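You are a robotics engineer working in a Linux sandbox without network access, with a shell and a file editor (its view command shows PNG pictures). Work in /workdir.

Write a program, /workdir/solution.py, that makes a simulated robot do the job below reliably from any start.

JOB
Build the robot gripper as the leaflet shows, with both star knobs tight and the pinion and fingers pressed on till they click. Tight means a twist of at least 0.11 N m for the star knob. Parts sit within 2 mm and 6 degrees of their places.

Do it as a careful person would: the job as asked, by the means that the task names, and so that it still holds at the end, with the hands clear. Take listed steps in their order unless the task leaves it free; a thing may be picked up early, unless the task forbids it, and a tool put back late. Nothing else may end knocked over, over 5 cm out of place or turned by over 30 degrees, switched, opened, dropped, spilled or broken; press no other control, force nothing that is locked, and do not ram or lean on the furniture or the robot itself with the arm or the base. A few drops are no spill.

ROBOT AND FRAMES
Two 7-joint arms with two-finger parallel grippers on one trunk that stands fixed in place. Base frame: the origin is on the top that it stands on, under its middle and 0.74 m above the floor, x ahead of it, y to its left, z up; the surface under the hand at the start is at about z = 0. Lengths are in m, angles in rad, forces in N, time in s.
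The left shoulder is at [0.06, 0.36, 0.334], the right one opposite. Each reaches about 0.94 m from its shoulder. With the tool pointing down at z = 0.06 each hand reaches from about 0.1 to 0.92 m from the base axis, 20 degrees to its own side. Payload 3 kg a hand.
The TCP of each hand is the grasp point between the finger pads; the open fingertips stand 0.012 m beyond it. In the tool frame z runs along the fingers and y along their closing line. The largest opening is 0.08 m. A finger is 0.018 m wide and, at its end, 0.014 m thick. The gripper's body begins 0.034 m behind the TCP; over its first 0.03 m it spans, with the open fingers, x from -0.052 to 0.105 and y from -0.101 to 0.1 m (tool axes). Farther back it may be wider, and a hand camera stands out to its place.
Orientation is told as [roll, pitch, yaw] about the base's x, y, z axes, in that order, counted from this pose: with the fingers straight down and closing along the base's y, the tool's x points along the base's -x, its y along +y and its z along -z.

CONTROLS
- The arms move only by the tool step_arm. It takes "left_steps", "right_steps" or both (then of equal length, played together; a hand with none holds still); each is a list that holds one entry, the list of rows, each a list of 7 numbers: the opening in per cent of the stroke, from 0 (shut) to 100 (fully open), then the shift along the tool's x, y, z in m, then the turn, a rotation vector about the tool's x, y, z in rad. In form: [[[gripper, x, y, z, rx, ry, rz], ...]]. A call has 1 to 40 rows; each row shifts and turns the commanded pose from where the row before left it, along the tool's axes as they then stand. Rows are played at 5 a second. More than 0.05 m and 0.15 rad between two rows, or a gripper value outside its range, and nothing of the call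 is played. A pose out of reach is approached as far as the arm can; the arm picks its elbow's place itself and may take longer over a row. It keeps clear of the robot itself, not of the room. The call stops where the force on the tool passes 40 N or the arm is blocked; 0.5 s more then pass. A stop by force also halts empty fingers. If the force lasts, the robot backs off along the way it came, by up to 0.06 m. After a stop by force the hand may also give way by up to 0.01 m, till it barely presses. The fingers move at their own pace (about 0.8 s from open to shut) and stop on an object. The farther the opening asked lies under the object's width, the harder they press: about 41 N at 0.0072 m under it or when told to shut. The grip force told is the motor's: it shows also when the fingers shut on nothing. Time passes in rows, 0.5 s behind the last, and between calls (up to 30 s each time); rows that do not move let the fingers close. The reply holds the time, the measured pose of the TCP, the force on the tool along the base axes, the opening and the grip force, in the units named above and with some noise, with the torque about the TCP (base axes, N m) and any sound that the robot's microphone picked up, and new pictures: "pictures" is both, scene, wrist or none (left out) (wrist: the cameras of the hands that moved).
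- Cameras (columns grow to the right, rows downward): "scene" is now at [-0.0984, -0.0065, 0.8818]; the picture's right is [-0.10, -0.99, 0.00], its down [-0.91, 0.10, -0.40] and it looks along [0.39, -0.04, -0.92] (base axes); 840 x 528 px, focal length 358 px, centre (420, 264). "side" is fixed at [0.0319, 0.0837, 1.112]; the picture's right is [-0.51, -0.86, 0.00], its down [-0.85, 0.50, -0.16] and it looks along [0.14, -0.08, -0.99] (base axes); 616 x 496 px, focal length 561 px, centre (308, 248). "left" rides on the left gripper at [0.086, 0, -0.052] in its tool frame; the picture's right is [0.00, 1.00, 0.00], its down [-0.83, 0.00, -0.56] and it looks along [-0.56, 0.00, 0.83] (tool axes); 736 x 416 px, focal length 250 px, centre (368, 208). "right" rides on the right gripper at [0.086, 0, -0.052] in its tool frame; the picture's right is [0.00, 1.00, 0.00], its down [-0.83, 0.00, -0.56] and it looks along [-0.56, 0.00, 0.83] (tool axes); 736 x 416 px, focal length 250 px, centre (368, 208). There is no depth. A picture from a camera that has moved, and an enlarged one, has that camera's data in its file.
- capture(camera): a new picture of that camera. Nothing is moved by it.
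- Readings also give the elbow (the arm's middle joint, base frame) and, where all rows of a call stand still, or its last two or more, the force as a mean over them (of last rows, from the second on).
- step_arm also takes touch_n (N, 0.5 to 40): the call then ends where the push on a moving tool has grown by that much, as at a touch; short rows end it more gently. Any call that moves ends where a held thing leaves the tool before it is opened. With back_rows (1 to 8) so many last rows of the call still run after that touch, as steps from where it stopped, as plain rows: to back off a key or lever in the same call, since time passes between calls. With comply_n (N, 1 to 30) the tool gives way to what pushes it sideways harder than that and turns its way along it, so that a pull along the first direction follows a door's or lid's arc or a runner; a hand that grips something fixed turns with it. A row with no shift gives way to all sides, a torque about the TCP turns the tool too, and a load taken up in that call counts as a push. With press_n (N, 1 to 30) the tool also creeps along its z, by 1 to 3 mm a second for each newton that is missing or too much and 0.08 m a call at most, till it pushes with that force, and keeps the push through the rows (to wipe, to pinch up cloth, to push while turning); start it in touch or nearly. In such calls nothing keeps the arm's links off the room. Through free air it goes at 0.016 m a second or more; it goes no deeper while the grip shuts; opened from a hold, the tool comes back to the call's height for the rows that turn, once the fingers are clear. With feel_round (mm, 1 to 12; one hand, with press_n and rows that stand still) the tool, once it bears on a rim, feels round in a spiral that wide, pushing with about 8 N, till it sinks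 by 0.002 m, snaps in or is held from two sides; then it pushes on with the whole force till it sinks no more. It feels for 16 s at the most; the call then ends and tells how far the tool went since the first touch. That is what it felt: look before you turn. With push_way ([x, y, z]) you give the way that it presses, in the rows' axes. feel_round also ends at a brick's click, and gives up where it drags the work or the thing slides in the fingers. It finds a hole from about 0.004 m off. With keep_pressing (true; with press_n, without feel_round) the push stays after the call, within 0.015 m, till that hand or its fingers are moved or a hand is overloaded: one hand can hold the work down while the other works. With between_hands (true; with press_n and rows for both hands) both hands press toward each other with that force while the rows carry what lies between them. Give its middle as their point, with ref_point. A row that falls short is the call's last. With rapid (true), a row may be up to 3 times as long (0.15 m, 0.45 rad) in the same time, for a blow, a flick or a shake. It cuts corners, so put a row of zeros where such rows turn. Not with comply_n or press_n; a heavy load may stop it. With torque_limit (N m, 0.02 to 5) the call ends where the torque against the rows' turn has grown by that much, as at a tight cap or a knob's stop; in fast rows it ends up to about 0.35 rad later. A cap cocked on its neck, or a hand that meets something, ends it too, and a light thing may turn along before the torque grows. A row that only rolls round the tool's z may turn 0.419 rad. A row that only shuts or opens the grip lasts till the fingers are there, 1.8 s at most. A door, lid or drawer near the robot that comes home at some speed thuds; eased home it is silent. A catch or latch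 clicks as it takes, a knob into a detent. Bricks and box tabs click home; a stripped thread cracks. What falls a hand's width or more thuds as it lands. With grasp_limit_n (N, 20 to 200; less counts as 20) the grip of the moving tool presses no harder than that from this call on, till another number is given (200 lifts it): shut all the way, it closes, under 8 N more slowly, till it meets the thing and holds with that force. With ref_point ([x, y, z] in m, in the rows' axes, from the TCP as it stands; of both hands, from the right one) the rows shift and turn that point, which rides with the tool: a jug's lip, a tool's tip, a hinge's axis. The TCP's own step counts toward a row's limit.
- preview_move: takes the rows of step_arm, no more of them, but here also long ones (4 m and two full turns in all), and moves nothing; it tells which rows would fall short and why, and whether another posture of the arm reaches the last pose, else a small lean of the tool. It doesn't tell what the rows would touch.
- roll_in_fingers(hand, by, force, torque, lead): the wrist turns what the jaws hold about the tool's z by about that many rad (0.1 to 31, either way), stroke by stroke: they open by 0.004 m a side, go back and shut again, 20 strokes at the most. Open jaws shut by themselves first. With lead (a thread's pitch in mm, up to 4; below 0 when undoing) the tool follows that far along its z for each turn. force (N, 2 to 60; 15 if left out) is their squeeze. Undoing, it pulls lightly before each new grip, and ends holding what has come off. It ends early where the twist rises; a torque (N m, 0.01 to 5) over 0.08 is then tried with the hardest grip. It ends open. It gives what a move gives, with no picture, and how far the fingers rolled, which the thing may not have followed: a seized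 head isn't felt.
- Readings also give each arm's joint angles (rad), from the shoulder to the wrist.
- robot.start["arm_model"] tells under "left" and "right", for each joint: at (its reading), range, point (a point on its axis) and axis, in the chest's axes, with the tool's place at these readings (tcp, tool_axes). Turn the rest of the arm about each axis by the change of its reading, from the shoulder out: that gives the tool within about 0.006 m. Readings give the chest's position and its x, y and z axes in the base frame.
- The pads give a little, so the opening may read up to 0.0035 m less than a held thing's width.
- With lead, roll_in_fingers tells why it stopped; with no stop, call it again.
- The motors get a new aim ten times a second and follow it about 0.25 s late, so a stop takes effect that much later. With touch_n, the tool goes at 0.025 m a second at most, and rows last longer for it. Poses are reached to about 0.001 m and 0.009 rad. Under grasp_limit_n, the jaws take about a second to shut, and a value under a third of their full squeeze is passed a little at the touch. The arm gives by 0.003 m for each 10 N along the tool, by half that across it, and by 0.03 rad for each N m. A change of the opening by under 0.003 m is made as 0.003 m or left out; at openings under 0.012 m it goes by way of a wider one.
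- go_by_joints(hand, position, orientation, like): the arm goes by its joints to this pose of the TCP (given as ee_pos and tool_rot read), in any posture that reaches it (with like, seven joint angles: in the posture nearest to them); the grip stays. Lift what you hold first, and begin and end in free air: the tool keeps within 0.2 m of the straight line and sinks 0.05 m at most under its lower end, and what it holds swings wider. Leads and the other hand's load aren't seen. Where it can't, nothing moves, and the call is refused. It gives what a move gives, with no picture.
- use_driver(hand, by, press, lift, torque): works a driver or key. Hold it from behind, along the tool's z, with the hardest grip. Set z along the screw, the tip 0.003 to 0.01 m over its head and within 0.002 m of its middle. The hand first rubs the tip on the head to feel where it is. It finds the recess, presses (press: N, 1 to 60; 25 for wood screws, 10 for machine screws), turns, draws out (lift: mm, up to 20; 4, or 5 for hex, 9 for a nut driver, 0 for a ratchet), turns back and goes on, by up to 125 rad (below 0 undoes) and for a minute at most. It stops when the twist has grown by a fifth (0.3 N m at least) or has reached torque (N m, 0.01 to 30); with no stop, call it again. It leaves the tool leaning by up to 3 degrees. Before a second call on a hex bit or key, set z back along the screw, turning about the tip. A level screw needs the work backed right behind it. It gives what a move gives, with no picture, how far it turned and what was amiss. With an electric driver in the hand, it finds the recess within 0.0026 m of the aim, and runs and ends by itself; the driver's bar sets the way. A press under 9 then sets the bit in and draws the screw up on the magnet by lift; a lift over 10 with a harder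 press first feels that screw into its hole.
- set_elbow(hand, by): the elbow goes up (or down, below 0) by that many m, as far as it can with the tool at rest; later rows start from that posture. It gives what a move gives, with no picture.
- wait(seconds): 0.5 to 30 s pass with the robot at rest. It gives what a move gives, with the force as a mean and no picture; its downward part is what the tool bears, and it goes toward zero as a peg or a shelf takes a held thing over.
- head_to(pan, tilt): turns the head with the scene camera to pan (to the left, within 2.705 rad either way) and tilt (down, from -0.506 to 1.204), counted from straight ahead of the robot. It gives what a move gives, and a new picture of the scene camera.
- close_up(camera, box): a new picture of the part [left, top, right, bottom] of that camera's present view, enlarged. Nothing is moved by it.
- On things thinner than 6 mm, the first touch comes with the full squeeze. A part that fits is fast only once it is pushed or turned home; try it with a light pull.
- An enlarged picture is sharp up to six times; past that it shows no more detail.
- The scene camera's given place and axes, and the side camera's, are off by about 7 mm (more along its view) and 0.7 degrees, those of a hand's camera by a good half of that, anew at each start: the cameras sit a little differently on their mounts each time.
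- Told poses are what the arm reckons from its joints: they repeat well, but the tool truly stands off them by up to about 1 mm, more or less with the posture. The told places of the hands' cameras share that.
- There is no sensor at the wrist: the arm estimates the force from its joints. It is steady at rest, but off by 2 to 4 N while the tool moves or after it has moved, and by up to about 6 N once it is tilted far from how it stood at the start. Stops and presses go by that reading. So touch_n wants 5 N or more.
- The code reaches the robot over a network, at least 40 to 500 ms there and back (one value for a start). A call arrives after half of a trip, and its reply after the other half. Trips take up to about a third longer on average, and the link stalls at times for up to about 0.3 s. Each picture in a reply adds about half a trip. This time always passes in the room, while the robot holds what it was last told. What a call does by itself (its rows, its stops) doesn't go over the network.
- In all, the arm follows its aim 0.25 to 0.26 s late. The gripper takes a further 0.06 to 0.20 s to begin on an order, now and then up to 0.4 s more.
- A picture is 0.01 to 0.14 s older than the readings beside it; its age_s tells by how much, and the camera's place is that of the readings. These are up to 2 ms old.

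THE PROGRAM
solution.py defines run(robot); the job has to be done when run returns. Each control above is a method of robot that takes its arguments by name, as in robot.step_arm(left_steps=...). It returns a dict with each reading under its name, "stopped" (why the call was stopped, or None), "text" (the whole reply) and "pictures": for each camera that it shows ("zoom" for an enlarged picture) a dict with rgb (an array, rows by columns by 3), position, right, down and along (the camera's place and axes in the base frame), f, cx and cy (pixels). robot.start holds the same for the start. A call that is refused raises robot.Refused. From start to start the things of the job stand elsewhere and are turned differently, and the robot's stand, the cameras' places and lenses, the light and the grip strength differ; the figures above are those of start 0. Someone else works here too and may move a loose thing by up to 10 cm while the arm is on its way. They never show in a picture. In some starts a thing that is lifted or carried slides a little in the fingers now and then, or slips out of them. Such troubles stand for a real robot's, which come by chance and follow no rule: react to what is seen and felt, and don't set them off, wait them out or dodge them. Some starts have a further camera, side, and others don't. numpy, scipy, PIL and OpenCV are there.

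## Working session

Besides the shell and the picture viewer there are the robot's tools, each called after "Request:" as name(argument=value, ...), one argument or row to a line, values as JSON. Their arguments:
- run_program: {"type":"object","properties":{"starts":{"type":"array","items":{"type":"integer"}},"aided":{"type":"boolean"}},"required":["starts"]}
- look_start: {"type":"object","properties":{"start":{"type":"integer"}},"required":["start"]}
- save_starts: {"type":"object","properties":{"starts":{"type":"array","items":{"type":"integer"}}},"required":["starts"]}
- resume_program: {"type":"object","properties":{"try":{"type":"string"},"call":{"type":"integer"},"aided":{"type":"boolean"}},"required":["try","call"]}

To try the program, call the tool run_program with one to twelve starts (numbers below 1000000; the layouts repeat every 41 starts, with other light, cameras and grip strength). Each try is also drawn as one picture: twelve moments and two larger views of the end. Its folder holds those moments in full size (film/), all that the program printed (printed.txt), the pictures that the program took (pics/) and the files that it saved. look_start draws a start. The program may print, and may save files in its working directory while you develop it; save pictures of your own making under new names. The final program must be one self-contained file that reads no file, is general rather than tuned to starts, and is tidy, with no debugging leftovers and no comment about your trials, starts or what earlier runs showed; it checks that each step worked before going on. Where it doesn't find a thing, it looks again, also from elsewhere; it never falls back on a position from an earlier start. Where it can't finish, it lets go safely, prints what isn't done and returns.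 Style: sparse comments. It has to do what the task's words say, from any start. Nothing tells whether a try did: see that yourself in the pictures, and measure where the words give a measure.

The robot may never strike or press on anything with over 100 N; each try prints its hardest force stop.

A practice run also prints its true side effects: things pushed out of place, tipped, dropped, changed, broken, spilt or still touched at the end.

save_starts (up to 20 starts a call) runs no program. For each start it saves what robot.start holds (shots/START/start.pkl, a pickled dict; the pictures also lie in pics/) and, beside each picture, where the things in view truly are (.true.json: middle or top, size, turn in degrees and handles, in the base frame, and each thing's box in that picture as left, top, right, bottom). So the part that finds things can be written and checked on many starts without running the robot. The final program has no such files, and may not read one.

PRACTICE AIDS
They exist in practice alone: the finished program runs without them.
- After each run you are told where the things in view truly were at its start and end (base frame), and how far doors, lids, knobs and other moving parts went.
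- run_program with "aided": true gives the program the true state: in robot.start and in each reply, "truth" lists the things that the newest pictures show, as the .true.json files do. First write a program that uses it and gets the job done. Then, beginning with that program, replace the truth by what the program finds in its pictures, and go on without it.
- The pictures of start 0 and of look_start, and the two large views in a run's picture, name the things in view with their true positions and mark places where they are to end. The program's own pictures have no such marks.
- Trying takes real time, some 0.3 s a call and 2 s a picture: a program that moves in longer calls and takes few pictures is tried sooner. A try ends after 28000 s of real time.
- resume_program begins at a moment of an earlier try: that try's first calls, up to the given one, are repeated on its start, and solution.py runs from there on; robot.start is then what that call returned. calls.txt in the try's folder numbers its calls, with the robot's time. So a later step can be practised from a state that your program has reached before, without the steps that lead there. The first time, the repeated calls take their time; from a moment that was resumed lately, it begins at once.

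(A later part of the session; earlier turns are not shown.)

```bash
cd /workdir && ls -la . src dev | head -100 && wc -l src/*.py && cat src/00_head.py src/10_shape.py src/15_parts.py
```

```text
.:
total 120
drwxr-xr-x  9 agent agent  4096 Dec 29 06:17 .
drwxr-xr-x 22 root  root   4096 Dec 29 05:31 ..
-rw-r--r--  1 agent agent   527 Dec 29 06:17 build.py
drwxr-xr-x  2 agent agent  4096 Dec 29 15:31 dev
-rw-r--r--  1 agent agent   616 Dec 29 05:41 mont2.py
-rw-r--r--  1 agent agent   750 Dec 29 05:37 montage.py
drwxr-xr-x  2 agent agent  4096 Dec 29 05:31 pics
drwxr-xr-x 22 agent agent  4096 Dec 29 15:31 runs
drwxr-xr-x 46 agent agent  4096 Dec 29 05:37 shots
-rw-r--r--  1 agent agent 69322 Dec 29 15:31 solution.py
drwxr-xr-x  2 agent agent  4096 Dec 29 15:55 src
drwxr-xr-x  3 agent agent  4096 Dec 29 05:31 start0
-rw-r--r--  1 agent agent   378 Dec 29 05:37 truth.py
drwxr-xr-x  2 agent agent  4096 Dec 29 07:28 v

dev:
total 188
drwxr-xr-x 2 agent agent  4096 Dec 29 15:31 .
drwxr-xr-x 9 agent agent  4096 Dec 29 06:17 ..
-rw-r--r-- 1 agent agent  1987 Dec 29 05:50 base.py
-rw-r--r-- 1 agent agent   694 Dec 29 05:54 body.pkl
-rw-r--r-- 1 agent agent   701 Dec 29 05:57 body2.pkl
-rw-r--r-- 1 agent agent  1849 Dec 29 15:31 hooks.py
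-rw-r--r-- 1 agent agent  1752 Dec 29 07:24 lib.py
-rw-r--r-- 1 agent agent 10113 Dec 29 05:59 pmodels.py
-rw-r--r-- 1 agent agent  2160 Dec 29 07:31 state66.pkl
-rw-r--r-- 1 agent agent   640 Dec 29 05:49 t1.py
-rw-r--r-- 1 agent agent   673 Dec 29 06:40 t10.py
-rw-r--r-- 1 agent agent  1015 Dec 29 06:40 t11.py
-rw-r--r-- 1 agent agent   856 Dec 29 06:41 t12.py
-rw-r--r-- 1 agent agent   654 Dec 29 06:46 t13.py
-rw-r--r-- 1 agent agent   334 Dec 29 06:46 t14.py
-rw-r--r-- 1 agent agent   570 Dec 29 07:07 t15.py
-rw-r--r-- 1 agent agent   904 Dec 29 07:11 t16.py
-rw-r--r-- 1 agent agent  1072 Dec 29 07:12 t17.py
-rw-r--r-- 1 agent agent   985 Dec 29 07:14 t18.py
-rw-r--r-- 1 agent agent  1328 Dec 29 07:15 t19.py
-rw-r--r-- 1 agent agent  1068 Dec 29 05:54 t2.py
-rw-r--r-- 1 agent agent   784 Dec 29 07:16 t20.py
-rw-r--r-- 1 agent agent   908 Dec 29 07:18 t21.py
-rw-r--r-- 1 agent agent   501 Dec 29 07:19 t22.py
-rw-r--r-- 1 agent agent   539 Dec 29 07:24 t23.py
-rw-r--r-- 1 agent agent  1331 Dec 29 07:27 t24.py
-rw-r--r-- 1 agent agent   339 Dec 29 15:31 t25.py
-rw-r--r-- 1 agent agent  1496 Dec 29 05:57 t3.py
-rw-r--r-- 1 agent agent  1527 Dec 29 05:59 t4.py
-rw-r--r-- 1 agent agent  1184 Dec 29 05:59 t5.py
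-rw-r--r-- 1 agent agent   731 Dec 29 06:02 t6.py
-rw-r--r-- 1 agent agent   930 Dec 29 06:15 t7.py
-rw-r--r-- 1 agent agent   515 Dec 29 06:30 t8.py
-rw-r--r-- 1 agent agent   686 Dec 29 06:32 t9.py
-rw-r--r-- 1 agent agent   771 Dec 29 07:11 tr.py
-rw-r--r-- 1 agent agent  2885 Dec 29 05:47 tri.py
-rw-r--r-- 1 agent agent   218 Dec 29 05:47 util.py
-rw-r--r-- 1 agent agent  8432 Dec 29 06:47 x0.py
-rw-r--r-- 1 agent agent  1983 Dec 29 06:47 x1.py
-rw-r--r-- 1 agent agent  1252 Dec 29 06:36 x2.py
-rw-r--r-- 1 agent agent   410 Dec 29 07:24 x3.py
-rw-r--r-- 1 agent agent  2165 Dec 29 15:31 x4.py
-rw-r--r-- 1 agent agent  1893 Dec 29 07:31 x4s.py

src:
total 108
drwxr-xr-x 2 agent agent  4096 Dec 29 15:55 .
drwxr-xr-x 9 agent agent  4096 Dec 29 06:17 ..
-rw-r--r-- 1 agent agent  1640 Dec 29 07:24 00_head.py
-rw-r--r-- 1 agent agent  5174 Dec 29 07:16 10_shape.py
-rw-r--r-- 1 agent agent  5987 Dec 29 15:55 15_parts.py
-rw-r--r-- 1 agent agent  9207 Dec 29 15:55 20_fit.py
-rw-r--r-- 1 agent agent 10795 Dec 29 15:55 25_find.py
-rw-r--r-- 1 agent agent  3111 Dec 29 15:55 30_kin.py
-rw-r--r-- 1 agent agent  1975 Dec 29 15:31 35_balls.py
-rw-r--r-- 1 agent agent  6937 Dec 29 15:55 40_space.py
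-rw-r--r-- 1 agent agent  6420 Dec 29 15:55 50_arm.py
-rw-r--r-- 1 agent agent  4458 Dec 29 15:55 60_rig.py
-rw-r--r-- 1 agent agent 11084 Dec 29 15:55 65_scout.py
-rw-r--r-- 1 agent agent 12018 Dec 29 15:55 70_handling.py
   84 src/00_head.py
  119 src/10_shape.py
  123 src/15_parts.py
  173 src/20_fit.py
  211 src/25_find.py
   62 src/30_kin.py
   38 src/35_balls.py
  144 src/40_space.py
  145 src/50_arm.py
  108 src/60_rig.py
  199 src/65_scout.py
  210 src/70_handling.py
 1616 total
"""Builds the robot gripper kit. Part frames and models are in mm, everything else in m."""
import itertools
import math
from collections import namedtuple

import cv2
import numpy as np
from scipy.sparse.csgraph import dijkstra
from scipy.spatial import ConvexHull
from scipy.spatial.distance import cdist
from scipy.spatial.transform import Rotation

MM = 0.001
PI = math.pi
X, Y, Z = np.eye(3)
UP = Z
DOWN = np.diag([-1.0, 1.0, -1.0])
HANDS = ("left", "right")


# ---------------------------------------------------------------- poses

def pose(p=(0, 0, 0), R=None):
    T = np.eye(4)
    T[:3, 3] = p
    if R is not None:
        T[:3, :3] = R
    return T


def turn(v):
    return cv2.Rodrigues(np.array(v, float))[0]


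def rotvec(R):
    return Rotation.from_matrix(R).as_rotvec()


def rz(a):
    return turn((0, 0, a))


def at(x=0.0, y=0.0, z=0.0, yaw=0.0):
    return pose(np.array([x, y, z]) * MM, rz(yaw))


def inv(T):
    return pose(-T[:3, :3].T @ T[:3, 3], T[:3, :3].T)


def put(T, P):
    return np.asarray(P) @ T[:3, :3].T + T[:3, 3]


def nudge(T, d):
    """Shifts and turns T along its own axes."""
    return T @ pose(d[:3], turn(d[3:]))


def offset(A, B):
    """The nudge that takes A to B."""
    D = inv(A) @ B
    return np.r_[D[:3, 3], rotvec(D[:3, :3])]


def lifted(T, h):
    return pose(UP * h) @ T


def heading(T):
    return math.atan2(T[1, 0], T[0, 0])


def wrap(a, period=2 * PI):
    return (a + period / 2) % period - period / 2


def unit(v):
    return v / np.maximum(np.linalg.norm(v, axis=-1, keepdims=True), 1e-12)


def dist(a, b=0.0):
    return float(np.linalg.norm(np.asarray(a) - b))


# ---------------------------------------------------------------- part models

def rect(x0, x1, y0, y1, z, r=0.0, n=4):
    if not r:
        return np.array([[x1, y1, z], [x0, y1, z], [x0, y0, z], [x1, y0, z]], float)
    hubs = rect(x0 + r, x1 - r, y0 + r, y1 - r, z)
    arcs = [(k + np.linspace(0, 1, n + 1)) * PI / 2 for k in range(4)]
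    return np.vstack([c + r * np.c_[np.cos(a), np.sin(a), 0 * a] for c, a in zip(hubs, arcs)])


def block(x0, x1, y0, y1, z0, z1, bevel=0.0, r=0.0):
    """Rings of a box whose top edge is bevelled inward (outward below 0, as at a hole's mouth)."""
    rings = [rect(x0, x1, y0, y1, z0, r), rect(x0, x1, y0, y1, z1 - abs(bevel), r)]
    if bevel:
        rings.append(rect(x0 + bevel, x1 - bevel, y0 + bevel, y1 - bevel, z1, r and max(r - bevel, 0.3)))
    return rings


def lathe(x, y, profile, n=32):
    a = np.arange(n) * 2 * PI / n
    return [np.c_[x + r * np.cos(a), y + r * np.sin(a), z + 0 * a] for r, z in profile]


def planes(points):
    return np.unique(np.round(ConvexHull(points).equations, 7), axis=0)


def span(hull, P, D):
    """Where the rays P + t D enter and leave a convex hull."""
    gap = P @ hull[:, :3].T + hull[:, 3]
    rate = D @ hull[:, :3].T
    rate[np.abs(rate) < 1e-9] = 1e-9
    t = -gap / rate
    return np.where(rate < 0, t, -np.inf).max(1), np.where(rate > 0, t, np.inf).min(1)


class Shape:
    """A part as lofted solids and holes, with sample points along its edges."""

    def __init__(self, spacing=1.0):
        self.spacing, self.lumps, self.solids, self.holes, self.rows = spacing * MM, [], [], [], []

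    def add(self, rings, hole=False, solid=True, mute=(), ribs=True, frame=None):
        V = np.array(rings) * MM
        W = np.roll(V, -1, 1)
        side = unit(np.cross(W[:-1] - V[:-1] + W[1:] - V[1:], V[1:] - V[:-1] + W[1:] - W[:-1]))
        cap = np.broadcast_to(UP, V[:1].shape)
        faces = np.concatenate([-cap, -side if hole else side, cap])
        edges = [(V[k], W[k], faces[k], faces[k + 1]) for k in range(len(V)) if k not in mute]
        if ribs:
            edges += [(V[k - 1], V[k], np.roll(faces[k], 1, 0), faces[k]) for k in range(1, len(V))]
        F = np.eye(4) if frame is None else frame
        corners = put(F, V.reshape(-1, 3))
        if hole:
            self.holes.append(planes(corners))
        else:
            self.lumps.append(corners)
            self.solids += [(corners, planes(corners))] * solid
        for group in edges:
            for a, b, n1, n2 in zip(*group):
                n = max(1, round(dist(a, b) / self.spacing))
                for t in (np.arange(n) + 0.5) / n:
                    self.rows.append(np.r_[put(F, a + t * (b - a)), F[:3, :3] @ unit(b - a), F[:3, :3] @ n1,
                                           F[:3, :3] @ n2, dist(a, b) / n / MM, len(self.holes) * hole])
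        return self

    def done(self):
        A = self.rows = np.array(self.rows)
        self.P, self.tangent, self.n1, self.n2 = A[:, 0:3], A[:, 3:6], A[:, 6:9], A[:, 9:12]
        self.length, self.hole = A[:, 12], A[:, 13]
        self.crease = (self.n1 * self.n2).sum(1) < 0.85
        self.corners = np.vstack(self.lumps)
        self.low, self.high = self.corners.min(0), self.corners.max(0)
        self.middle = (self.low + self.high) / 2
        self.radius = dist(self.high, self.low) / 2
        return self

    def hides(self, P, eye):
        D = unit(eye - P)
        hidden = np.zeros(len(P), bool)
        for corners, hull in self.solids:
            hub = corners.mean(0)
            near = np.linalg.norm(np.cross(hub - P, D), axis=1) < np.linalg.norm(corners - hub, axis=1).max()
            near &= ~hidden
            enter, leave = span(hull + [0, 0, 0, 0.03 * MM], P[near], D[near])
            hidden[near] = leave > np.maximum(enter, 0.05 * MM)
        return hidden

    def outline(self, T, eye, others=()):
        """Indices of the samples that can be seen from eye."""
        e = put(inv(T), eye)
        f1, f2 = ((e - self.P) * self.n1).sum(1) > 0, ((e - self.P) * self.n2).sum(1) > 0
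        idx = np.flatnonzero((f1 ^ f2) | (self.crease & f1 & f2))
        P = self.P[idx]
        for k, hull in enumerate(self.holes):
            inside = self.hole[idx] == k + 1
            D = unit(e - P[inside])
            P[inside] += D * np.clip(span(hull - [0, 0, 0, 0.01 * MM], P[inside], D)[1], 0, 0.05)[:, None]
        seen = ~self.hides(P, e)
        for shape, S in others:
            seen[seen] = ~shape.hides(put(inv(S) @ T, P[seen]), put(inv(S), eye))
        return idx[seen]


def merged(members):
    """One shape from several (shape, frame)."""
    whole = Shape()
    for shape, T in members:
        rows = shape.rows.copy()
        rows[:, :12] = (rows[:, :12].reshape(-1, 3) @ T[:3, :3].T).reshape(-1, 12)
        rows[:, :3] += T[:3, 3]
        rows[:, 13] += (shape.hole > 0) * len(whole.holes)
        whole.rows += list(rows)
        whole.lumps += [put(T, corners) for corners in shape.lumps]
        whole.solids += [(put(T, corners), hull @ inv(T)) for corners, hull in shape.solids]
        whole.holes += [hull @ inv(T) for hull in shape.holes]
    return whole.done()


def body_shape():
    s = Shape(1.5).add(block(-74, 74, -28, 28, 1.3, 30, r=7))
    s.add(block(-30.3, 10.3, -10.3, 10.3, 3.6, 30, -1.2), hole=True)
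    s.add(block(-48.4, -38.9, -10.3, 10.3, 30, 35, 1.2)).add(block(21.9, 48.4, -10.3, 10.3, 30, 35, 1.2))
    for F in (at(), at(yaw=PI)):
        s.add(block(-52, 52, 24.27, 28, 30, 37, 1.2), frame=F).add(block(48.3, 52, -24.3, 24.3, 30, 37, 1.2), frame=F)
        s.add(lathe(64, 0, [(2.5, 30), (2.5, 58.5), (1.5, 60)], 16), frame=F, mute=(1, 2))
    return s.done()


def servo_shape():
    s = Shape().add(block(-20, 20, -10, 10, 0.6, 33.1, 0.6, 1.5)).add(block(-27, 27, -9, 9, 26, 28, r=2.2))
    s.add(lathe(10, 0, [(6.1, 33), (6.1, 33.9)]), mute=(0,))
    s.add(lathe(10, 0, [(3, 34), (3, 40), (2.12, 40.9)], 24), mute=(0,))
    s.add(block(-20.1, 20.1, -10.1, 10.1, 11.6, 24.7, r=1.5), solid=False, ribs=False)
    for x, y in itertools.product((-24.05, 24.05), (-5, 5)):
        s.add(lathe(x, y, [(1.92, 28), (1.92, 28.05)], 16), solid=False, mute=(0,), ribs=False)
    return s.done()


def pinion_shape():
    def tooth(root, waist, tip, z):
        half = np.array([[13.3, tip, z], [11.65, waist, z], [10.1, root, z]])
        return np.vstack([half, half[::-1] * [1, -1, 1]])

    s = Shape().add(lathe(0, 0, [(10.1, 0), (10.1, 8)]), mute=(0,), ribs=False)
    s.add(lathe(0, 0, [(3.06, 0), (3.06, 8)]), hole=True, mute=(0,), ribs=False)
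    for k in range(16):
        s.add([tooth(1.19, 1.14, 0.35, 0), tooth(1.19, 1.14, 0.35, 6.4), tooth(0.39, 0.39, 0.15, 8)],
              frame=at(yaw=k * PI / 8), mute=(1,))
    return s.done()


def rack_shape():
    def tooth(root, tip, z):
        return np.array([[tip, 8.25, z], [-tip, 8.25, z], [-root, 5.1, z], [root, 5.1, z]])

    s = Shape().add(block(-36, 36, -5.1, 5.1, 0.5, 17)).add(block(24, 36, -3.5, 3.5, 17, 23.9))
    s.add(block(25.5, 34.5, -3.5, 3.5, 23.9, 35.9, 1.1))
    for k in range(14):
        s.add([tooth(1.9, 0.44, 0.5), tooth(1.9, 0.44, 15.6), tooth(0.66, 0.1, 17.2)],
              frame=at((k - 6.5) * 1.5 * PI), mute=(1,))
    return s.done()


def spacer_shape():
    s = Shape().add(lathe(0, 0, [(6, 0.45), (6, 17.7), (5.7, 18)], 48), mute=(1,))
    return s.add(lathe(0, 0, [(2.85, 0), (2.85, 17.16), (3.69, 18)]), hole=True, mute=(0,), ribs=False).done()


def cover_shape():
    s = Shape(1.5).add(block(-74, 74, -28, 28, 0.05, 5, r=7))
    for F in (at(), at(yaw=PI)):
        s.add(lathe(64, 0, [(2.84, 0), (2.84, 4.2), (3.65, 5)], 24), hole=True, ribs=False, mute=(0,), frame=F)
        s.add(block(10.5, 49.6, -23, -15.1, 0, 5, -0.84), hole=True, mute=(0,), frame=F)
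    return s.done()


def knob_shape():
    def star(valley, flank, spread, peak, z):
        a = (np.arange(6)[:, None] * PI / 3 + [-PI / 6, -spread, 0, spread]).ravel()
        r = np.tile([valley, flank, peak, flank], 6)
        return np.c_[r * np.cos(a), r * np.sin(a), z + 0 * a]

    s = Shape().add([star(8.48, 9.23, 0.315, 10.49, 4.2), star(8.48, 9.23, 0.315, 10.49, 12.4),
                     star(8.3, 9.43, 0.258, 9.83, 13)], solid=False, mute=(1,))
    s.add(lathe(0, 0, [(8.2, 4.2), (8.2, 12.95)], 12), mute=(0, 1), ribs=False)
    s.add(lathe(0, 0, [(6, 0), (6, 4.2)], 12), mute=(0, 1), ribs=False)
    return s.add(lathe(0, 0, [(2.8, 0), (2.8, 12.43), (3.37, 13)]), hole=True, mute=(0,), ribs=False).done()


def finger_shape():
    s = Shape().add(block(-8.5, 8.5, -8, 26.5, 0, 16, 0.8)).add(block(-4, 4, -7, 7, 16, 56, 1.4))
    socket = pose((0, 19 * MM, 0), turn((0, PI, 0)))
    return s.add(block(-4.62, 4.62, -3.63, 3.63, -12, 0, -1.04), hole=True, frame=socket).done()


def tip_shape():
    s = Shape().add(block(-7.33, 7.33, -10.3, 10.3, 0, 28, 1.45, 2.6))
    return s.add(block(-4.2, 4.2, -7.2, 7.2, -24, 0, -1.0), hole=True, frame=pose(R=turn((0, PI, 0)))).done()


SHAPES = {"body": body_shape(), "servo": servo_shape(), "pinion": pinion_shape(), "rack": rack_shape(),
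          "spacer": spacer_shape(), "cover": cover_shape(), "knob": knob_shape(), "finger": finger_shape(),
          "tip": tip_shape()}

JAW = (Shape(3).add([rect(-9.3, 9.3, 0.2, 16, -4.5), rect(-9.3, 9.3, 0.2, 14.5, 12.3)])
       .add([rect(-10, 10, 10, 29, -40), rect(-10, 10, 14, 28, -20), rect(-9.3, 9.3, 8, 16, -4.5)]).done())
BULK = {"body": [(-74, 74, -28, 28, 0, 37), (61.5, 66.5, -2.5, 2.5, 37, 60), (-66.5, -61.5, -2.5, 2.5, 37, 60)],
        "servo": [(-27, 27, -10, 10, 0, 34), (7, 13, -3, 3, 34, 41)],
        "pinion": [(-12.5, 12.5, -12.5, 12.5, 0, 8)],
        "rack": [(-36, 36, -5.1, 8.3, 0, 17), (24, 36, -3.5, 3.5, 17, 36)],
        "spacer": [(-6, 6, -6, 6, 0, 18)],
        "cover": [(-74, 74, -28, 28, 0, 5)],
        "knob": [(-10, 10, -10, 10, 0, 13)],
        "finger": [(-8.5, 8.5, -8, 26.5, 0, 16), (-4, 4, -7, 7, 16, 56)],
        "tip": [(-7.4, 7.4, -10.3, 10.3, 0, 28)]}
SPINS = {"pinion": 16, "spacer": 16, "knob": 6, "tip": 2, "cover": 2}
SIDES = {"servo": (Y, -Y, X, -X, -Z), "pinion": (X + Y / 5, -Z), "rack": (Y, -Y, -Z), "spacer": (X,), "knob": (Y, -Z),
         "finger": (X, -X, Y, -Y), "tip": (X, Y, -Z)}


def grounded(shape, T, height=0.0):
    """T, raised or lowered till the shape's lowest corner is at that height."""
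    return lifted(T, height - put(T, shape.corners)[:, 2].min())


def rests(kind):
    """The poses in which a part can lie on the table, upright first."""
    shape, bulk = SHAPES[kind], np.array(BULK[kind]).reshape(-1, 3, 2) * MM
    centre = np.average(bulk.mean(2), 0, np.diff(bulk).prod((1, 2)))
    hull = planes(shape.corners)
    feet = centre - (hull[:, :3] @ centre + hull[:, 3])[:, None] * hull[:, :3]
    stable = hull[(feet @ hull[:, :3].T + hull[:, 3]).max(1) < 1e-6]
    found = [at(z=12), at()] if kind == "cover" else [at()]
    for side in SIDES.get(kind, ()):
        *down, height = stable[(stable[:, :3] @ side).argmin()]
        found.append(pose(-height * UP, Rotation.align_vectors([-UP], [down])[0].as_matrix()))
    return found


RESTS = {kind: rests(kind) for kind in SHAPES}
```

```bash
cd /workdir && cat src/20_fit.py src/25_find.py
```

```text
# ---------------------------------------------------------------- fitting models to pictures

class View:
    """A picture, its camera's true pose (x right, y down, z along) and the shapes that screen things in it."""

    def __init__(self, picture, mount=np.zeros(6), tool=None, screens=()):
        self.rgb, self.tool, self.screens, self.maps = picture["rgb"], tool, list(screens), {}
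        self.told = pose(picture["position"], Rotation.from_matrix(
            np.c_[picture["right"], picture["down"], picture["along"]]).as_matrix())
        self.f, self.c = picture["f"], np.array([picture["cx"], picture["cy"]]) - 0.5
        self.size = np.array(self.rgb.shape[1::-1])
        self.lab = cv2.cvtColor(cv2.GaussianBlur(self.rgb.astype(np.float32) / 255, (0, 0), 0.9), cv2.COLOR_RGB2LAB)
        self.remount(mount)
        self.slack = 0.03

    def remount(self, mount):
        self.T = nudge(self.told, mount)
        self.eye = self.T[:3, 3]

    def project(self, P):
        Q = (np.asarray(P) - self.eye) @ self.T[:3, :3]
        return self.c + self.f * Q[..., :2] / np.maximum(Q[..., 2:], 1e-3)

    def ground(self, uv, z=0.0):
        """Where the rays through these pixels meet the height z."""
        q = (np.asarray(uv, float) - self.c) / self.f
        D = q[..., :1] * self.T[:3, 0] + q[..., 1:] * self.T[:3, 1] + self.T[:3, 2]
        return self.eye + D * (z - self.eye[2]) / np.minimum(D[..., 2:], -1e-3)

    def scale(self, P):
        """Pixels per metre at P."""
        return self.f / np.maximum((np.asarray(P) - self.eye) @ self.T[:3, 2], 1e-3)

    def shows(self, uv, margin=0.0):
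        return ((uv > margin) & (uv < self.size - 1 - margin)).all(-1)

    def edges(self, shape, T, margin=4):
        """The model's visible samples: index, pixel, direction across the edge and weight."""
        idx = shape.outline(T, self.eye, self.screens)
        P = put(T, shape.P[idx])
        uv = self.project(P)
        along = self.project(P + 1e-4 * shape.tangent[idx] @ T[:3, :3].T) - uv
        weight = shape.length[idx] * np.minimum(1, np.linalg.norm(along, axis=1) / (1e-4 * self.scale(P)))
        keep = self.shows(uv, margin)
        return idx[keep], uv[keep], (unit(along)[:, ::-1] * [1, -1])[keep], weight[keep]


class Match:
    """The picture edges found within reach of a model's edges."""

    def __init__(self, view, shape, T, reach):
        idx, uv, normal, weight = view.edges(shape, T)
        self.view, self.total, self.px = view, weight.sum(), float(view.scale(put(T, shape.middle)))
        window = max(reach * self.px, 1.5)
        s = np.arange(-math.ceil(window) - 2, math.ceil(window) + 2.1, 0.5)
        strength = np.zeros((len(idx), len(s) - 2))
        if len(idx):
            line = uv[:, None] + s[:, None] * normal[:, None]
            side = (normal[:, ::-1] * [1, -1])[:, None]
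            colour = sum(cv2.remap(view.lab, (line + k * side).astype(np.float32), None, cv2.INTER_CUBIC,
                                   borderMode=cv2.BORDER_REPLICATE) for k in (-1.5, 0, 1.5)) / 3
            strength = np.linalg.norm(colour[:, 2:] - colour[:, :-2], axis=2)
        a, b, c, s = strength[:, :-2], strength[:, 1:-1], strength[:, 2:], s[2:-2]
        merit = np.where((b >= a) & (b > c) & (np.abs(s) <= window + 0.5), b / (b + 2) * np.exp(-(s / window) ** 2), 0)
        rows, k = np.arange(len(idx)), merit.argmax(1)
        a, b, c = a[rows, k], b[rows, k], c[rows, k]
        shift = s[k] + 0.25 * (a - c) / np.minimum(a - 2 * b + c, -1e-6)
        ok = (merit[rows, k] > 0) & (b > 0.45)
        self.idx, self.P, self.normal = idx[ok], shape.P[idx[ok]], normal[ok]
        self.level = ((uv * normal).sum(1) + shift)[ok]
        self.weight = (weight * b ** 2 / (b ** 2 + 1))[ok]

    def errors(self, T):
        return ((self.view.project(put(T, self.P)) * self.normal).sum(1) - self.level) / self.px

    def support(self, T, tolerance=0.15 * MM):
        return float(self.weight @ np.exp(-(self.errors(T) / max(tolerance, 0.8 / self.px)) ** 2))


def solve(errors, weight, x, sigma, tolerance, rounds=3):
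    """Robust least squares, with x held near 0 by a prior of that sigma."""
    free = np.flatnonzero(sigma)
    for _ in range(rounds):
        e = errors(x)
        J = np.stack([(errors(x + 1e-6 * (np.arange(len(x)) == i)) - e) / 1e-6 for i in free], 1)
        w = weight / (1 + (e / tolerance) ** 2) ** 2 / (0.25 * MM) ** 2
        prior = 1 / np.asarray(sigma)[free] ** 2
        x = x.copy()
        x[free] -= np.linalg.solve(J.T * w @ J + np.diag(prior), J.T @ (w * e) + prior * x[free])
    return x


def refine(views, shape, T0, sigma, start=None, reaches=(0.9, 0.5, 0.3, 0.2)):
    """The pose near T0 that best fits the edges, and the share of the model's edges that it explains."""
    x = np.zeros(6) if start is None else offset(T0, start) * (np.asarray(sigma) > 0)
    for reach in np.array(reaches) * MM:
        found = [Match(v, shape, nudge(T0, x), reach) for v in views]
        weight = np.concatenate([m.weight for m in found])
        if len(weight) < 10:
            return T0, 0.0
        tolerance = max(reach * 0.6, 0.7 / min(m.px for m in found))
        x = solve(lambda y: np.concatenate([m.errors(nudge(T0, y)) for m in found]), weight, x, sigma, tolerance)
    T = nudge(T0, x)
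    return T, sum(m.support(T) for m in found) / sum(m.total for m in found)


def edge_maps(view, grain, P):
    """Edge strength in 8 directions, on a copy of the picture with pixels of about that grain."""
    k = min(1.0, 1.2 ** -round(math.log(grain * float(view.scale(P)), 1.2)))
    if k not in view.maps:
        lab = cv2.resize(view.lab, None, fx=k, fy=k, interpolation=cv2.INTER_AREA)
        gx, gy = cv2.Sobel(lab, -1, 1, 0) / 8, cv2.Sobel(lab, -1, 0, 1) / 8
        xx, xy, yy = (np.einsum("ijk,ijk->ij", a, b) for a, b in ((gx, gx), (gx, gy), (gy, gy)))
        raw = np.sqrt(np.abs([xx * math.cos(a) ** 2 + xy * math.sin(2 * a) + yy * math.sin(a) ** 2
                              for a in np.arange(8) * PI / 8]))
        net = np.maximum(raw - 0.7 * np.roll(raw, 4, 0), 0)
        view.maps[k] = np.pad(net / (net + 2.5), ((0, 0), (1, 1), (1, 1)))
    return view.maps[k], k


def sweep(view, shape, T0, ranges, grain, keep):
    """Tries a grid of nudges of T0 and gives the best few distinct poses."""
    idx, uv, normal, weight = view.edges(shape, T0, margin=-20)
    if len(idx) < 10:
        return []
    pick = np.searchsorted(np.cumsum(weight), (np.arange(260) + 0.5) / 260 * weight.sum())
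    P, uv, normal = shape.P[idx[pick]], uv[pick], normal[pick]
    maps, k = edge_maps(view, grain, put(T0, shape.middle))
    J = np.stack([view.project(put(nudge(T0, d), P)) - uv for d in np.eye(6) * 1e-4]) * 1e4 * k
    steps = 1.5 / np.maximum(np.sqrt((J ** 2).sum(2).mean(1)), 1e-6)
    axes = [np.linspace(-r, r, 2 * math.ceil(r / s) + 1) for r, s in zip(ranges, steps)]
    grid = np.stack(np.meshgrid(*axes, indexing="ij"), -1).reshape(-1, 6).astype(np.float32)
    way = np.round(np.arctan2(normal[:, 1], normal[:, 0]) * 8 / PI).astype(int) % 8
    base, J = ((uv + 0.5) * k + 1).astype(np.float32), J.astype(np.float32)
    score = np.concatenate([
        maps[way, np.clip((base[:, 1] + g @ J[..., 1]).astype(np.int32), 0, maps.shape[1] - 1),
             np.clip((base[:, 0] + g @ J[..., 0]).astype(np.int32), 0, maps.shape[2] - 1)].mean(1)
        for g in np.array_split(grid, len(grid) // 2000 + 1)])
    best = []
    while len(best) < keep and score.max() > (0.8 * best[0][0] if best else 0):
        i = score.argmax()
        best.append((score[i], nudge(T0, grid[i].astype(float))))
        score[(np.abs(grid - grid[i]) <= 1.6 * steps).all(1)] = 0
    return [T for _, T in best]


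def locate(view, shape, T0, ranges, sigma, grain=0.5 * MM, keep=3):
    fits = [refine([view], shape, T0, sigma, T) for T in sweep(view, shape, T0, ranges, grain, keep)]
    return max(fits, key=lambda f: f[1], default=(T0, 0.0))


def hand_eye(views, shape, T0):
    """A camera's error of mounting, and the pose of a thing on the table that it saw from several sides."""
    found = []
    for view in views:
        T, quality = locate(view, shape, T0, (0.016, 0.016, 0.004, 0, 0, 0.06), (0.02, 0.02, 0.006, 0.02, 0.02, 0.1),
                            grain=1.2 * MM)
        T, quality = locate(view, shape, T, (0.002, 0.002, 0.002, 0, 0, 0.01), (0.01, 0.01, 0.006, 0.02, 0.02, 0.05))
        note("  calibration view", round(quality, 2), np.round(offset(T0, T) * 1000, 1))  #DEV
        if quality > 0.45:
            found.append(Match(view, shape, T, 0.2 * MM))
    if len(found) < 3:
        return None

    def errors(x):
        return np.concatenate([m.errors(m.view.T @ inv(nudge(m.view.told, x[6:])) @ nudge(T0, x[:6])) for m in found])

    x, sigma = np.zeros(12), [0.05, 0.05, 0, 0, 0, 0.3] + [0.005] * 3 + [0.01] * 3
    for tolerance in (0.05, 0.003, 0.001):
        x = solve(errors, np.concatenate([m.weight for m in found]) / 20, x, sigma, tolerance)
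    note("  mount", np.round(x[6:] * 1000, 2), "residual", np.round(np.median(np.abs(errors(x))) * 1000, 3))  #DEV
    return (x[6:], nudge(T0, x[:6])) if np.median(np.abs(errors(x))) < 0.5 * MM else None


# ---------------------------------------------------------------- finding things by colour and outline

PAINT = {"body": "grey", "servo": "grey", "pinion": "yellow", "rack": "blue", "spacer": "grey", "cover": "green",
         "knob": "grey", "finger": "orange", "tip": "red"}


def tints(view):
    L = np.log(cv2.GaussianBlur(view.rgb.astype(np.float32), (0, 0), 1.0) + 6)
    return np.dstack([L[..., 0] - L[..., 1], L[..., 2] - L[..., 1], L.mean(2)])


def table_tone(view):
    """The tint of the table between the arms."""
    P = np.array(list(itertools.product(np.linspace(0.15, 0.35, 30), np.linspace(-0.2, 0.2, 30), [0])))
    return np.median(sample(tints(view), view.project(P)), 0)


def sample(image, uv):
    h, w = image.shape[:2]
    return image[np.clip(uv[..., 1] + 0.5, 0, h - 1).astype(int), np.clip(uv[..., 0] + 0.5, 0, w - 1).astype(int)]


def colours(view, tone):
    """Masks of the colours in a picture, judged against the table."""
    F = tints(view)
    some = F[::4, ::4].reshape(-1, 3)
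    for radius in (0.08, 0.05, 0.04):
        near = some[np.linalg.norm(some[:, :2] - tone[:2], axis=1) < radius]
        tone = np.median(near, 0) if len(near) > 500 else tone
    u, v, light = np.moveaxis(F - tone, 2, 0)
    wood = (np.hypot(u - 0.01, v + 0.01) < 0.075) & (light > -1.0)
    card = ~wood & (v < -0.04) & (v > -0.4) & (u > 0.04) & (u < 0.26)
    return {"wood": wood, "card": card, "brown": wood | card, "dark": light < -0.7, "dim": light < -0.1,
            "odd": (np.hypot(u, v) > 0.15) | (light < -1.0),
            "grey": (v > 0.09) & (u > -0.35) & (u < 0.6 * v - 0.06) | (light < -1.2) & (np.abs(u) < 0.3),
            "yellow": (v < -0.55) & (u < 0.25) & (u > -0.2), "orange": (v < -0.4) & (u > 0.25),
            "red": (u > 0.65) & (v > -0.25), "green": (u < -0.5) & (v < 0.15), "blue": (u < -0.32) & (v > 0.45)}


def disc(radius):
    return cv2.getStructuringElement(cv2.MORPH_ELLIPSE, (2 * round(radius) + 1,) * 2)


def silhouette(view, shape, T, size, corner=0, k=1.0):
    mask = np.zeros(size, np.uint8)
    for lump in shape.lumps:
        uv = np.clip((view.project(put(T, lump)) - corner + 0.5) * k - 0.5, -4000, 4000)
        cv2.fillConvexPoly(mask, cv2.convexHull(np.round(uv * 16).astype(np.int32)), 1, cv2.LINE_8, 4)
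    return mask


def islands(view, mask, wood, least, most, shore):
    """The patches of the mask that lie on the table and whose area is in that range, with their places."""
    px = float(view.scale(view.ground(view.size / 2)))
    mask = cv2.morphologyEx(mask.astype(np.uint8), cv2.MORPH_CLOSE, disc(min(1.5 * MM * px, 10)))
    _, labels, stats, middles = cv2.connectedComponentsWithStats(mask)
    for n, (area, middle) in enumerate(zip(stats[1:, 4], middles[1:]), 1):
        P = view.ground(middle, 0.01)
        px = float(view.scale(P))
        if least < area / px ** 2 < most and -0.08 < P[0] < 0.72 and dist(P, view.eye) < 1.3:
            patch = (labels == n).astype(np.uint8)
            inner, outer = (cv2.dilate(patch, np.ones((2 * round(r * px) + 1,) * 2)) for r in (0.004, 0.009))
            if wood[outer > inner].sum() > shore * (outer > inner).sum():
                yield patch, P


def guesses(view, patch, P, shape, ways, spins):
    """(overlap, index of the resting way, pose) for the poses whose outline best covers the patch."""
    px = float(view.scale(P))
    k = min(1.0, 24 / (shape.radius * px))
    pad = round(2.6 * shape.radius * px)
    x, y, w, h = cv2.boundingRect(patch)
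    field = cv2.resize(np.pad(patch[y:y + h, x:x + w], pad).astype(np.float32), None, fx=k, fy=k,
                       interpolation=cv2.INTER_AREA)
    found = []
    for n, rest in enumerate(ways):
        period = 2 * PI / (spins if abs(rest[2, 2]) > 0.999 else 1)
        for yaw in np.arange(0, period - 0.01, PI / 12):
            T = pose(R=rz(yaw)) @ rest
            middle = put(T, shape.middle)
            T[:3, 3] += view.ground(view.project(P), middle[2]) - middle
            corner = view.project(P) - pad / 2
            stamp = silhouette(view, shape, T, (round(pad * k),) * 2, corner, k).astype(np.float32)
            _, common, _, place = cv2.minMaxLoc(cv2.GaussianBlur(cv2.matchTemplate(field, stamp, cv2.TM_CCORR), (3, 3), 0))
            shift = np.array(place) / k + [x - pad, y - pad] - corner
            T[:3, 3] += view.ground(view.project(P) + shift, middle[2]) - put(T, shape.middle)
            found.append((common / (field.sum() + stamp.sum() - common), n, T))
    return sorted(found, key=lambda g: -g[0])


def slide(view, shape, T, reach, spin, sink=0.0003, keep=3):
    """Fits a thing that lies on the table."""
    frame = pose(put(T, shape.middle))
    L = inv(frame) @ T
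    found, quality = locate(view, merged([(shape, L)]), frame, (reach, reach, 0, 0, 0, spin),
                            (0.01, 0.01, sink, 0, 0, 2 * spin), max(0.5 * MM, reach / 12), keep)
    return found @ L, quality


def triangulate(steep, low, shape, T, spin):
    """Betters a pose found in a steep view by a second view from low down."""
    frame = pose(put(T, shape.middle))
    L = inv(frame) @ T
    shape = merged([(shape, L)])
    near, quality = locate(low, shape, frame, (0.002, 0.002, 0, 0, 0, 0), (0.003, 0.003, 0, 0, 0, spin))
    if quality < 0.15:
        return T, quality
    found = [Match(steep, shape, frame, 0.2 * MM), Match(low, shape, near, 0.2 * MM)]
    x = solve(lambda y: np.concatenate([m.errors(nudge(frame, y)) for m in found]),
              np.concatenate([m.weight / m.weight.sum() * 20 for m in found]), np.zeros(6),
              (0.01, 0.01, 0.001, 0, 0, spin), 0.002)
    note("  low", round(quality, 2), mm(offset(frame, near)), "joint", mm(x))  #DEV
    return nudge(frame, x) @ L, quality


def spot(view, masks, kind, shape=None):
    """(merit, pose) for each part of that kind in the picture, the best first."""
    mask = masks[PAINT[kind]] if shape is None else ~masks["wood"]
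    shape = shape or SHAPES[kind]
    sizes = np.sort(shape.high - shape.low)
    # Bare metal mirrors the table, so a spacer's patch shows only a bit of it.
    shiny = kind == "spacer"
    found = []
    for patch, P in islands(view, mask, masks["wood"], sizes[0] * sizes[1] * (0.08 if shiny else 0.4),
                            sizes[1] * sizes[2] * (1.5 if shiny else 4.5), 0.65 if shiny else 0.35):
        dark, dim = (masks[shade][patch > 0].mean() for shade in ("dark", "dim"))
        if {"servo": dark < 0.45, "knob": dim < 0.6, "spacer": dark > 0.45}.get(kind):
            continue
        options = guesses(view, patch, P, shape, RESTS[kind], 48 if shiny else SPINS.get(kind, 1))
        tried, fits = [], []
        for overlap, n, T in options:
            angles = [dist(offset(T, S)[3:]) for m, S in tried if m == n]
            if shiny:
                skip = any(not 0.3 < a < PI - 0.3 for a in angles)
            else:
                skip = overlap < max(0.45, options[0][0] - 0.15) or len(angles) == 3 or min(angles, default=1) < 0.3
            if not skip:
                tried.append((n, T))
                spin = 0.3 * n if shiny else min(0.2, 1.2 * PI / SPINS.get(kind, 1))
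                T, quality = slide(view, shape, T, 0.007 if shiny else 0.002 + shape.radius / 20, spin, keep=2)
                in_view = view.shows(view.project(put(T, shape.P))).mean()
                fits.append((quality * in_view ** 2 * (1 if shiny else min(1, overlap / 0.8)) * (1 if n else 1.1), T))
                note("      guess", kind, np.round(P[:2], 3), n, round(float(overlap), 2), round(quality, 2)) if VERBOSE else None  #DEV
        found += sorted(fits, key=lambda f: -f[0])[:1]
    return sorted(found, key=lambda f: -f[0])


def pairs(a, b, across, n):
    """Points on both sides of the line from a to b."""
    return np.stack([np.linspace(a, b, n) + s * np.array(across) for s in (-1, 1)], 1)


def leaflet_marks(d):
    lines = [pairs((0, -200, 0), (0, 200, 0), (-d, 0, 0), 40)]
    lines += [pairs((4, s * 210, 11), (30, s * 210, 82), (0, s * d, 0), 5) for s in (1, -1)]
    face = pairs((8, -200, 22), (8, 200, 22), (0, 0, 0), 20)
    return [(np.vstack(lines), "grey", "wood", 1.0), (face, "wood", "wood", -1.0)]


def carton_marks(d):
    ring = np.stack([lathe(27, 0, [(54.5 + s * d, 140)], 24)[0] for s in (-1, 1)], 1)
    foot = [pairs((-95, s * 105, 0), (95, s * 105, 0), (0, s * d, 0), 10) for s in (1, -1)]
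    foot += [pairs((-105, -95, 0), (-105, 95, 0), (-d, 0, 0), 10)]
    return [(ring, "orange", "brown", 1.0), (np.vstack(foot), "card", "wood", 0.5)]


def probe(view, masks, marks, middle, reach, step):
    """The score and (x, y, heading) of the best place within reach for a thing whose colour changes at the marks."""
    xs, ys, yaws = (c + np.linspace(-r, r, 2 * math.ceil(r / s) + 1) for c, r, s in zip(middle, reach, step))
    places = np.array(list(itertools.product(xs, ys, [0])))
    scores = np.zeros((len(yaws), len(places)))
    for score, yaw in zip(scores, yaws):
        for points, inner, outer, weight in marks:
            uv = view.project(places[:, None, None] + points * MM @ rz(yaw).T)
            hit = sample(masks[inner], uv[:, :, 0]) & sample(masks[outer], uv[:, :, 1]) & view.shows(uv).all(2)
            score += weight * hit.mean(1)
    k, n = np.nonzero(scores > scores.max() - 0.012)
    return scores.max(), np.median(np.c_[places[n, :2], yaws[k]], 0)


class Bulky:
    """A leaflet on its stand, or the stack of cartons."""

    def __init__(self, kind, place):
        self.kind, self.T, self.source = kind, pose((*place[:2], 0), rz(place[2])), None
        self.marks = leaflet_marks if kind == "leaflet" else carton_marks

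    def boxes(self):
        if self.kind == "carton":
            return [box(self.T, -112, 112, -112, 112, 0, 140)]
        return [box(self.T @ pose(R=turn((0, 0.35, 0))), 0, 60, -210, 210, 0, 282), box(self.T, 97, 193, -210, 210, 0, 265)]

    def refit(self, view, masks):
        score, place = probe(view, masks, self.marks(3), (*self.T[:2, 3], heading(self.T)), (0.02, 0.02, 0.06),
                             (0.002, 0.004, 0.01))
        note("  refit", self.kind, round(score, 2), mm(place - (*self.T[:2, 3], heading(self.T))))  #DEV
        if score > 0.15:
            self.T, self.source = pose((*place[:2], 0), rz(place[2])), view


def bulky_things(view, masks):
    """(score, thing) for the leaflets and cartons in a wide picture."""
    found = []
    for kind, marks, step in (("leaflet", leaflet_marks, (0.01, 0.02, 0.05)), ("carton", carton_marks, (0.015, 0.015, 0.1))):
        for y in np.arange(-1.0, 1.1, 0.25):
            score, place = probe(view, masks, marks(9), (0.47, y, 0), (0.16, 0.13, 0.2), step)
            if score > 0.35:
                found.append((score, Bulky(kind, place)))
    return found
```

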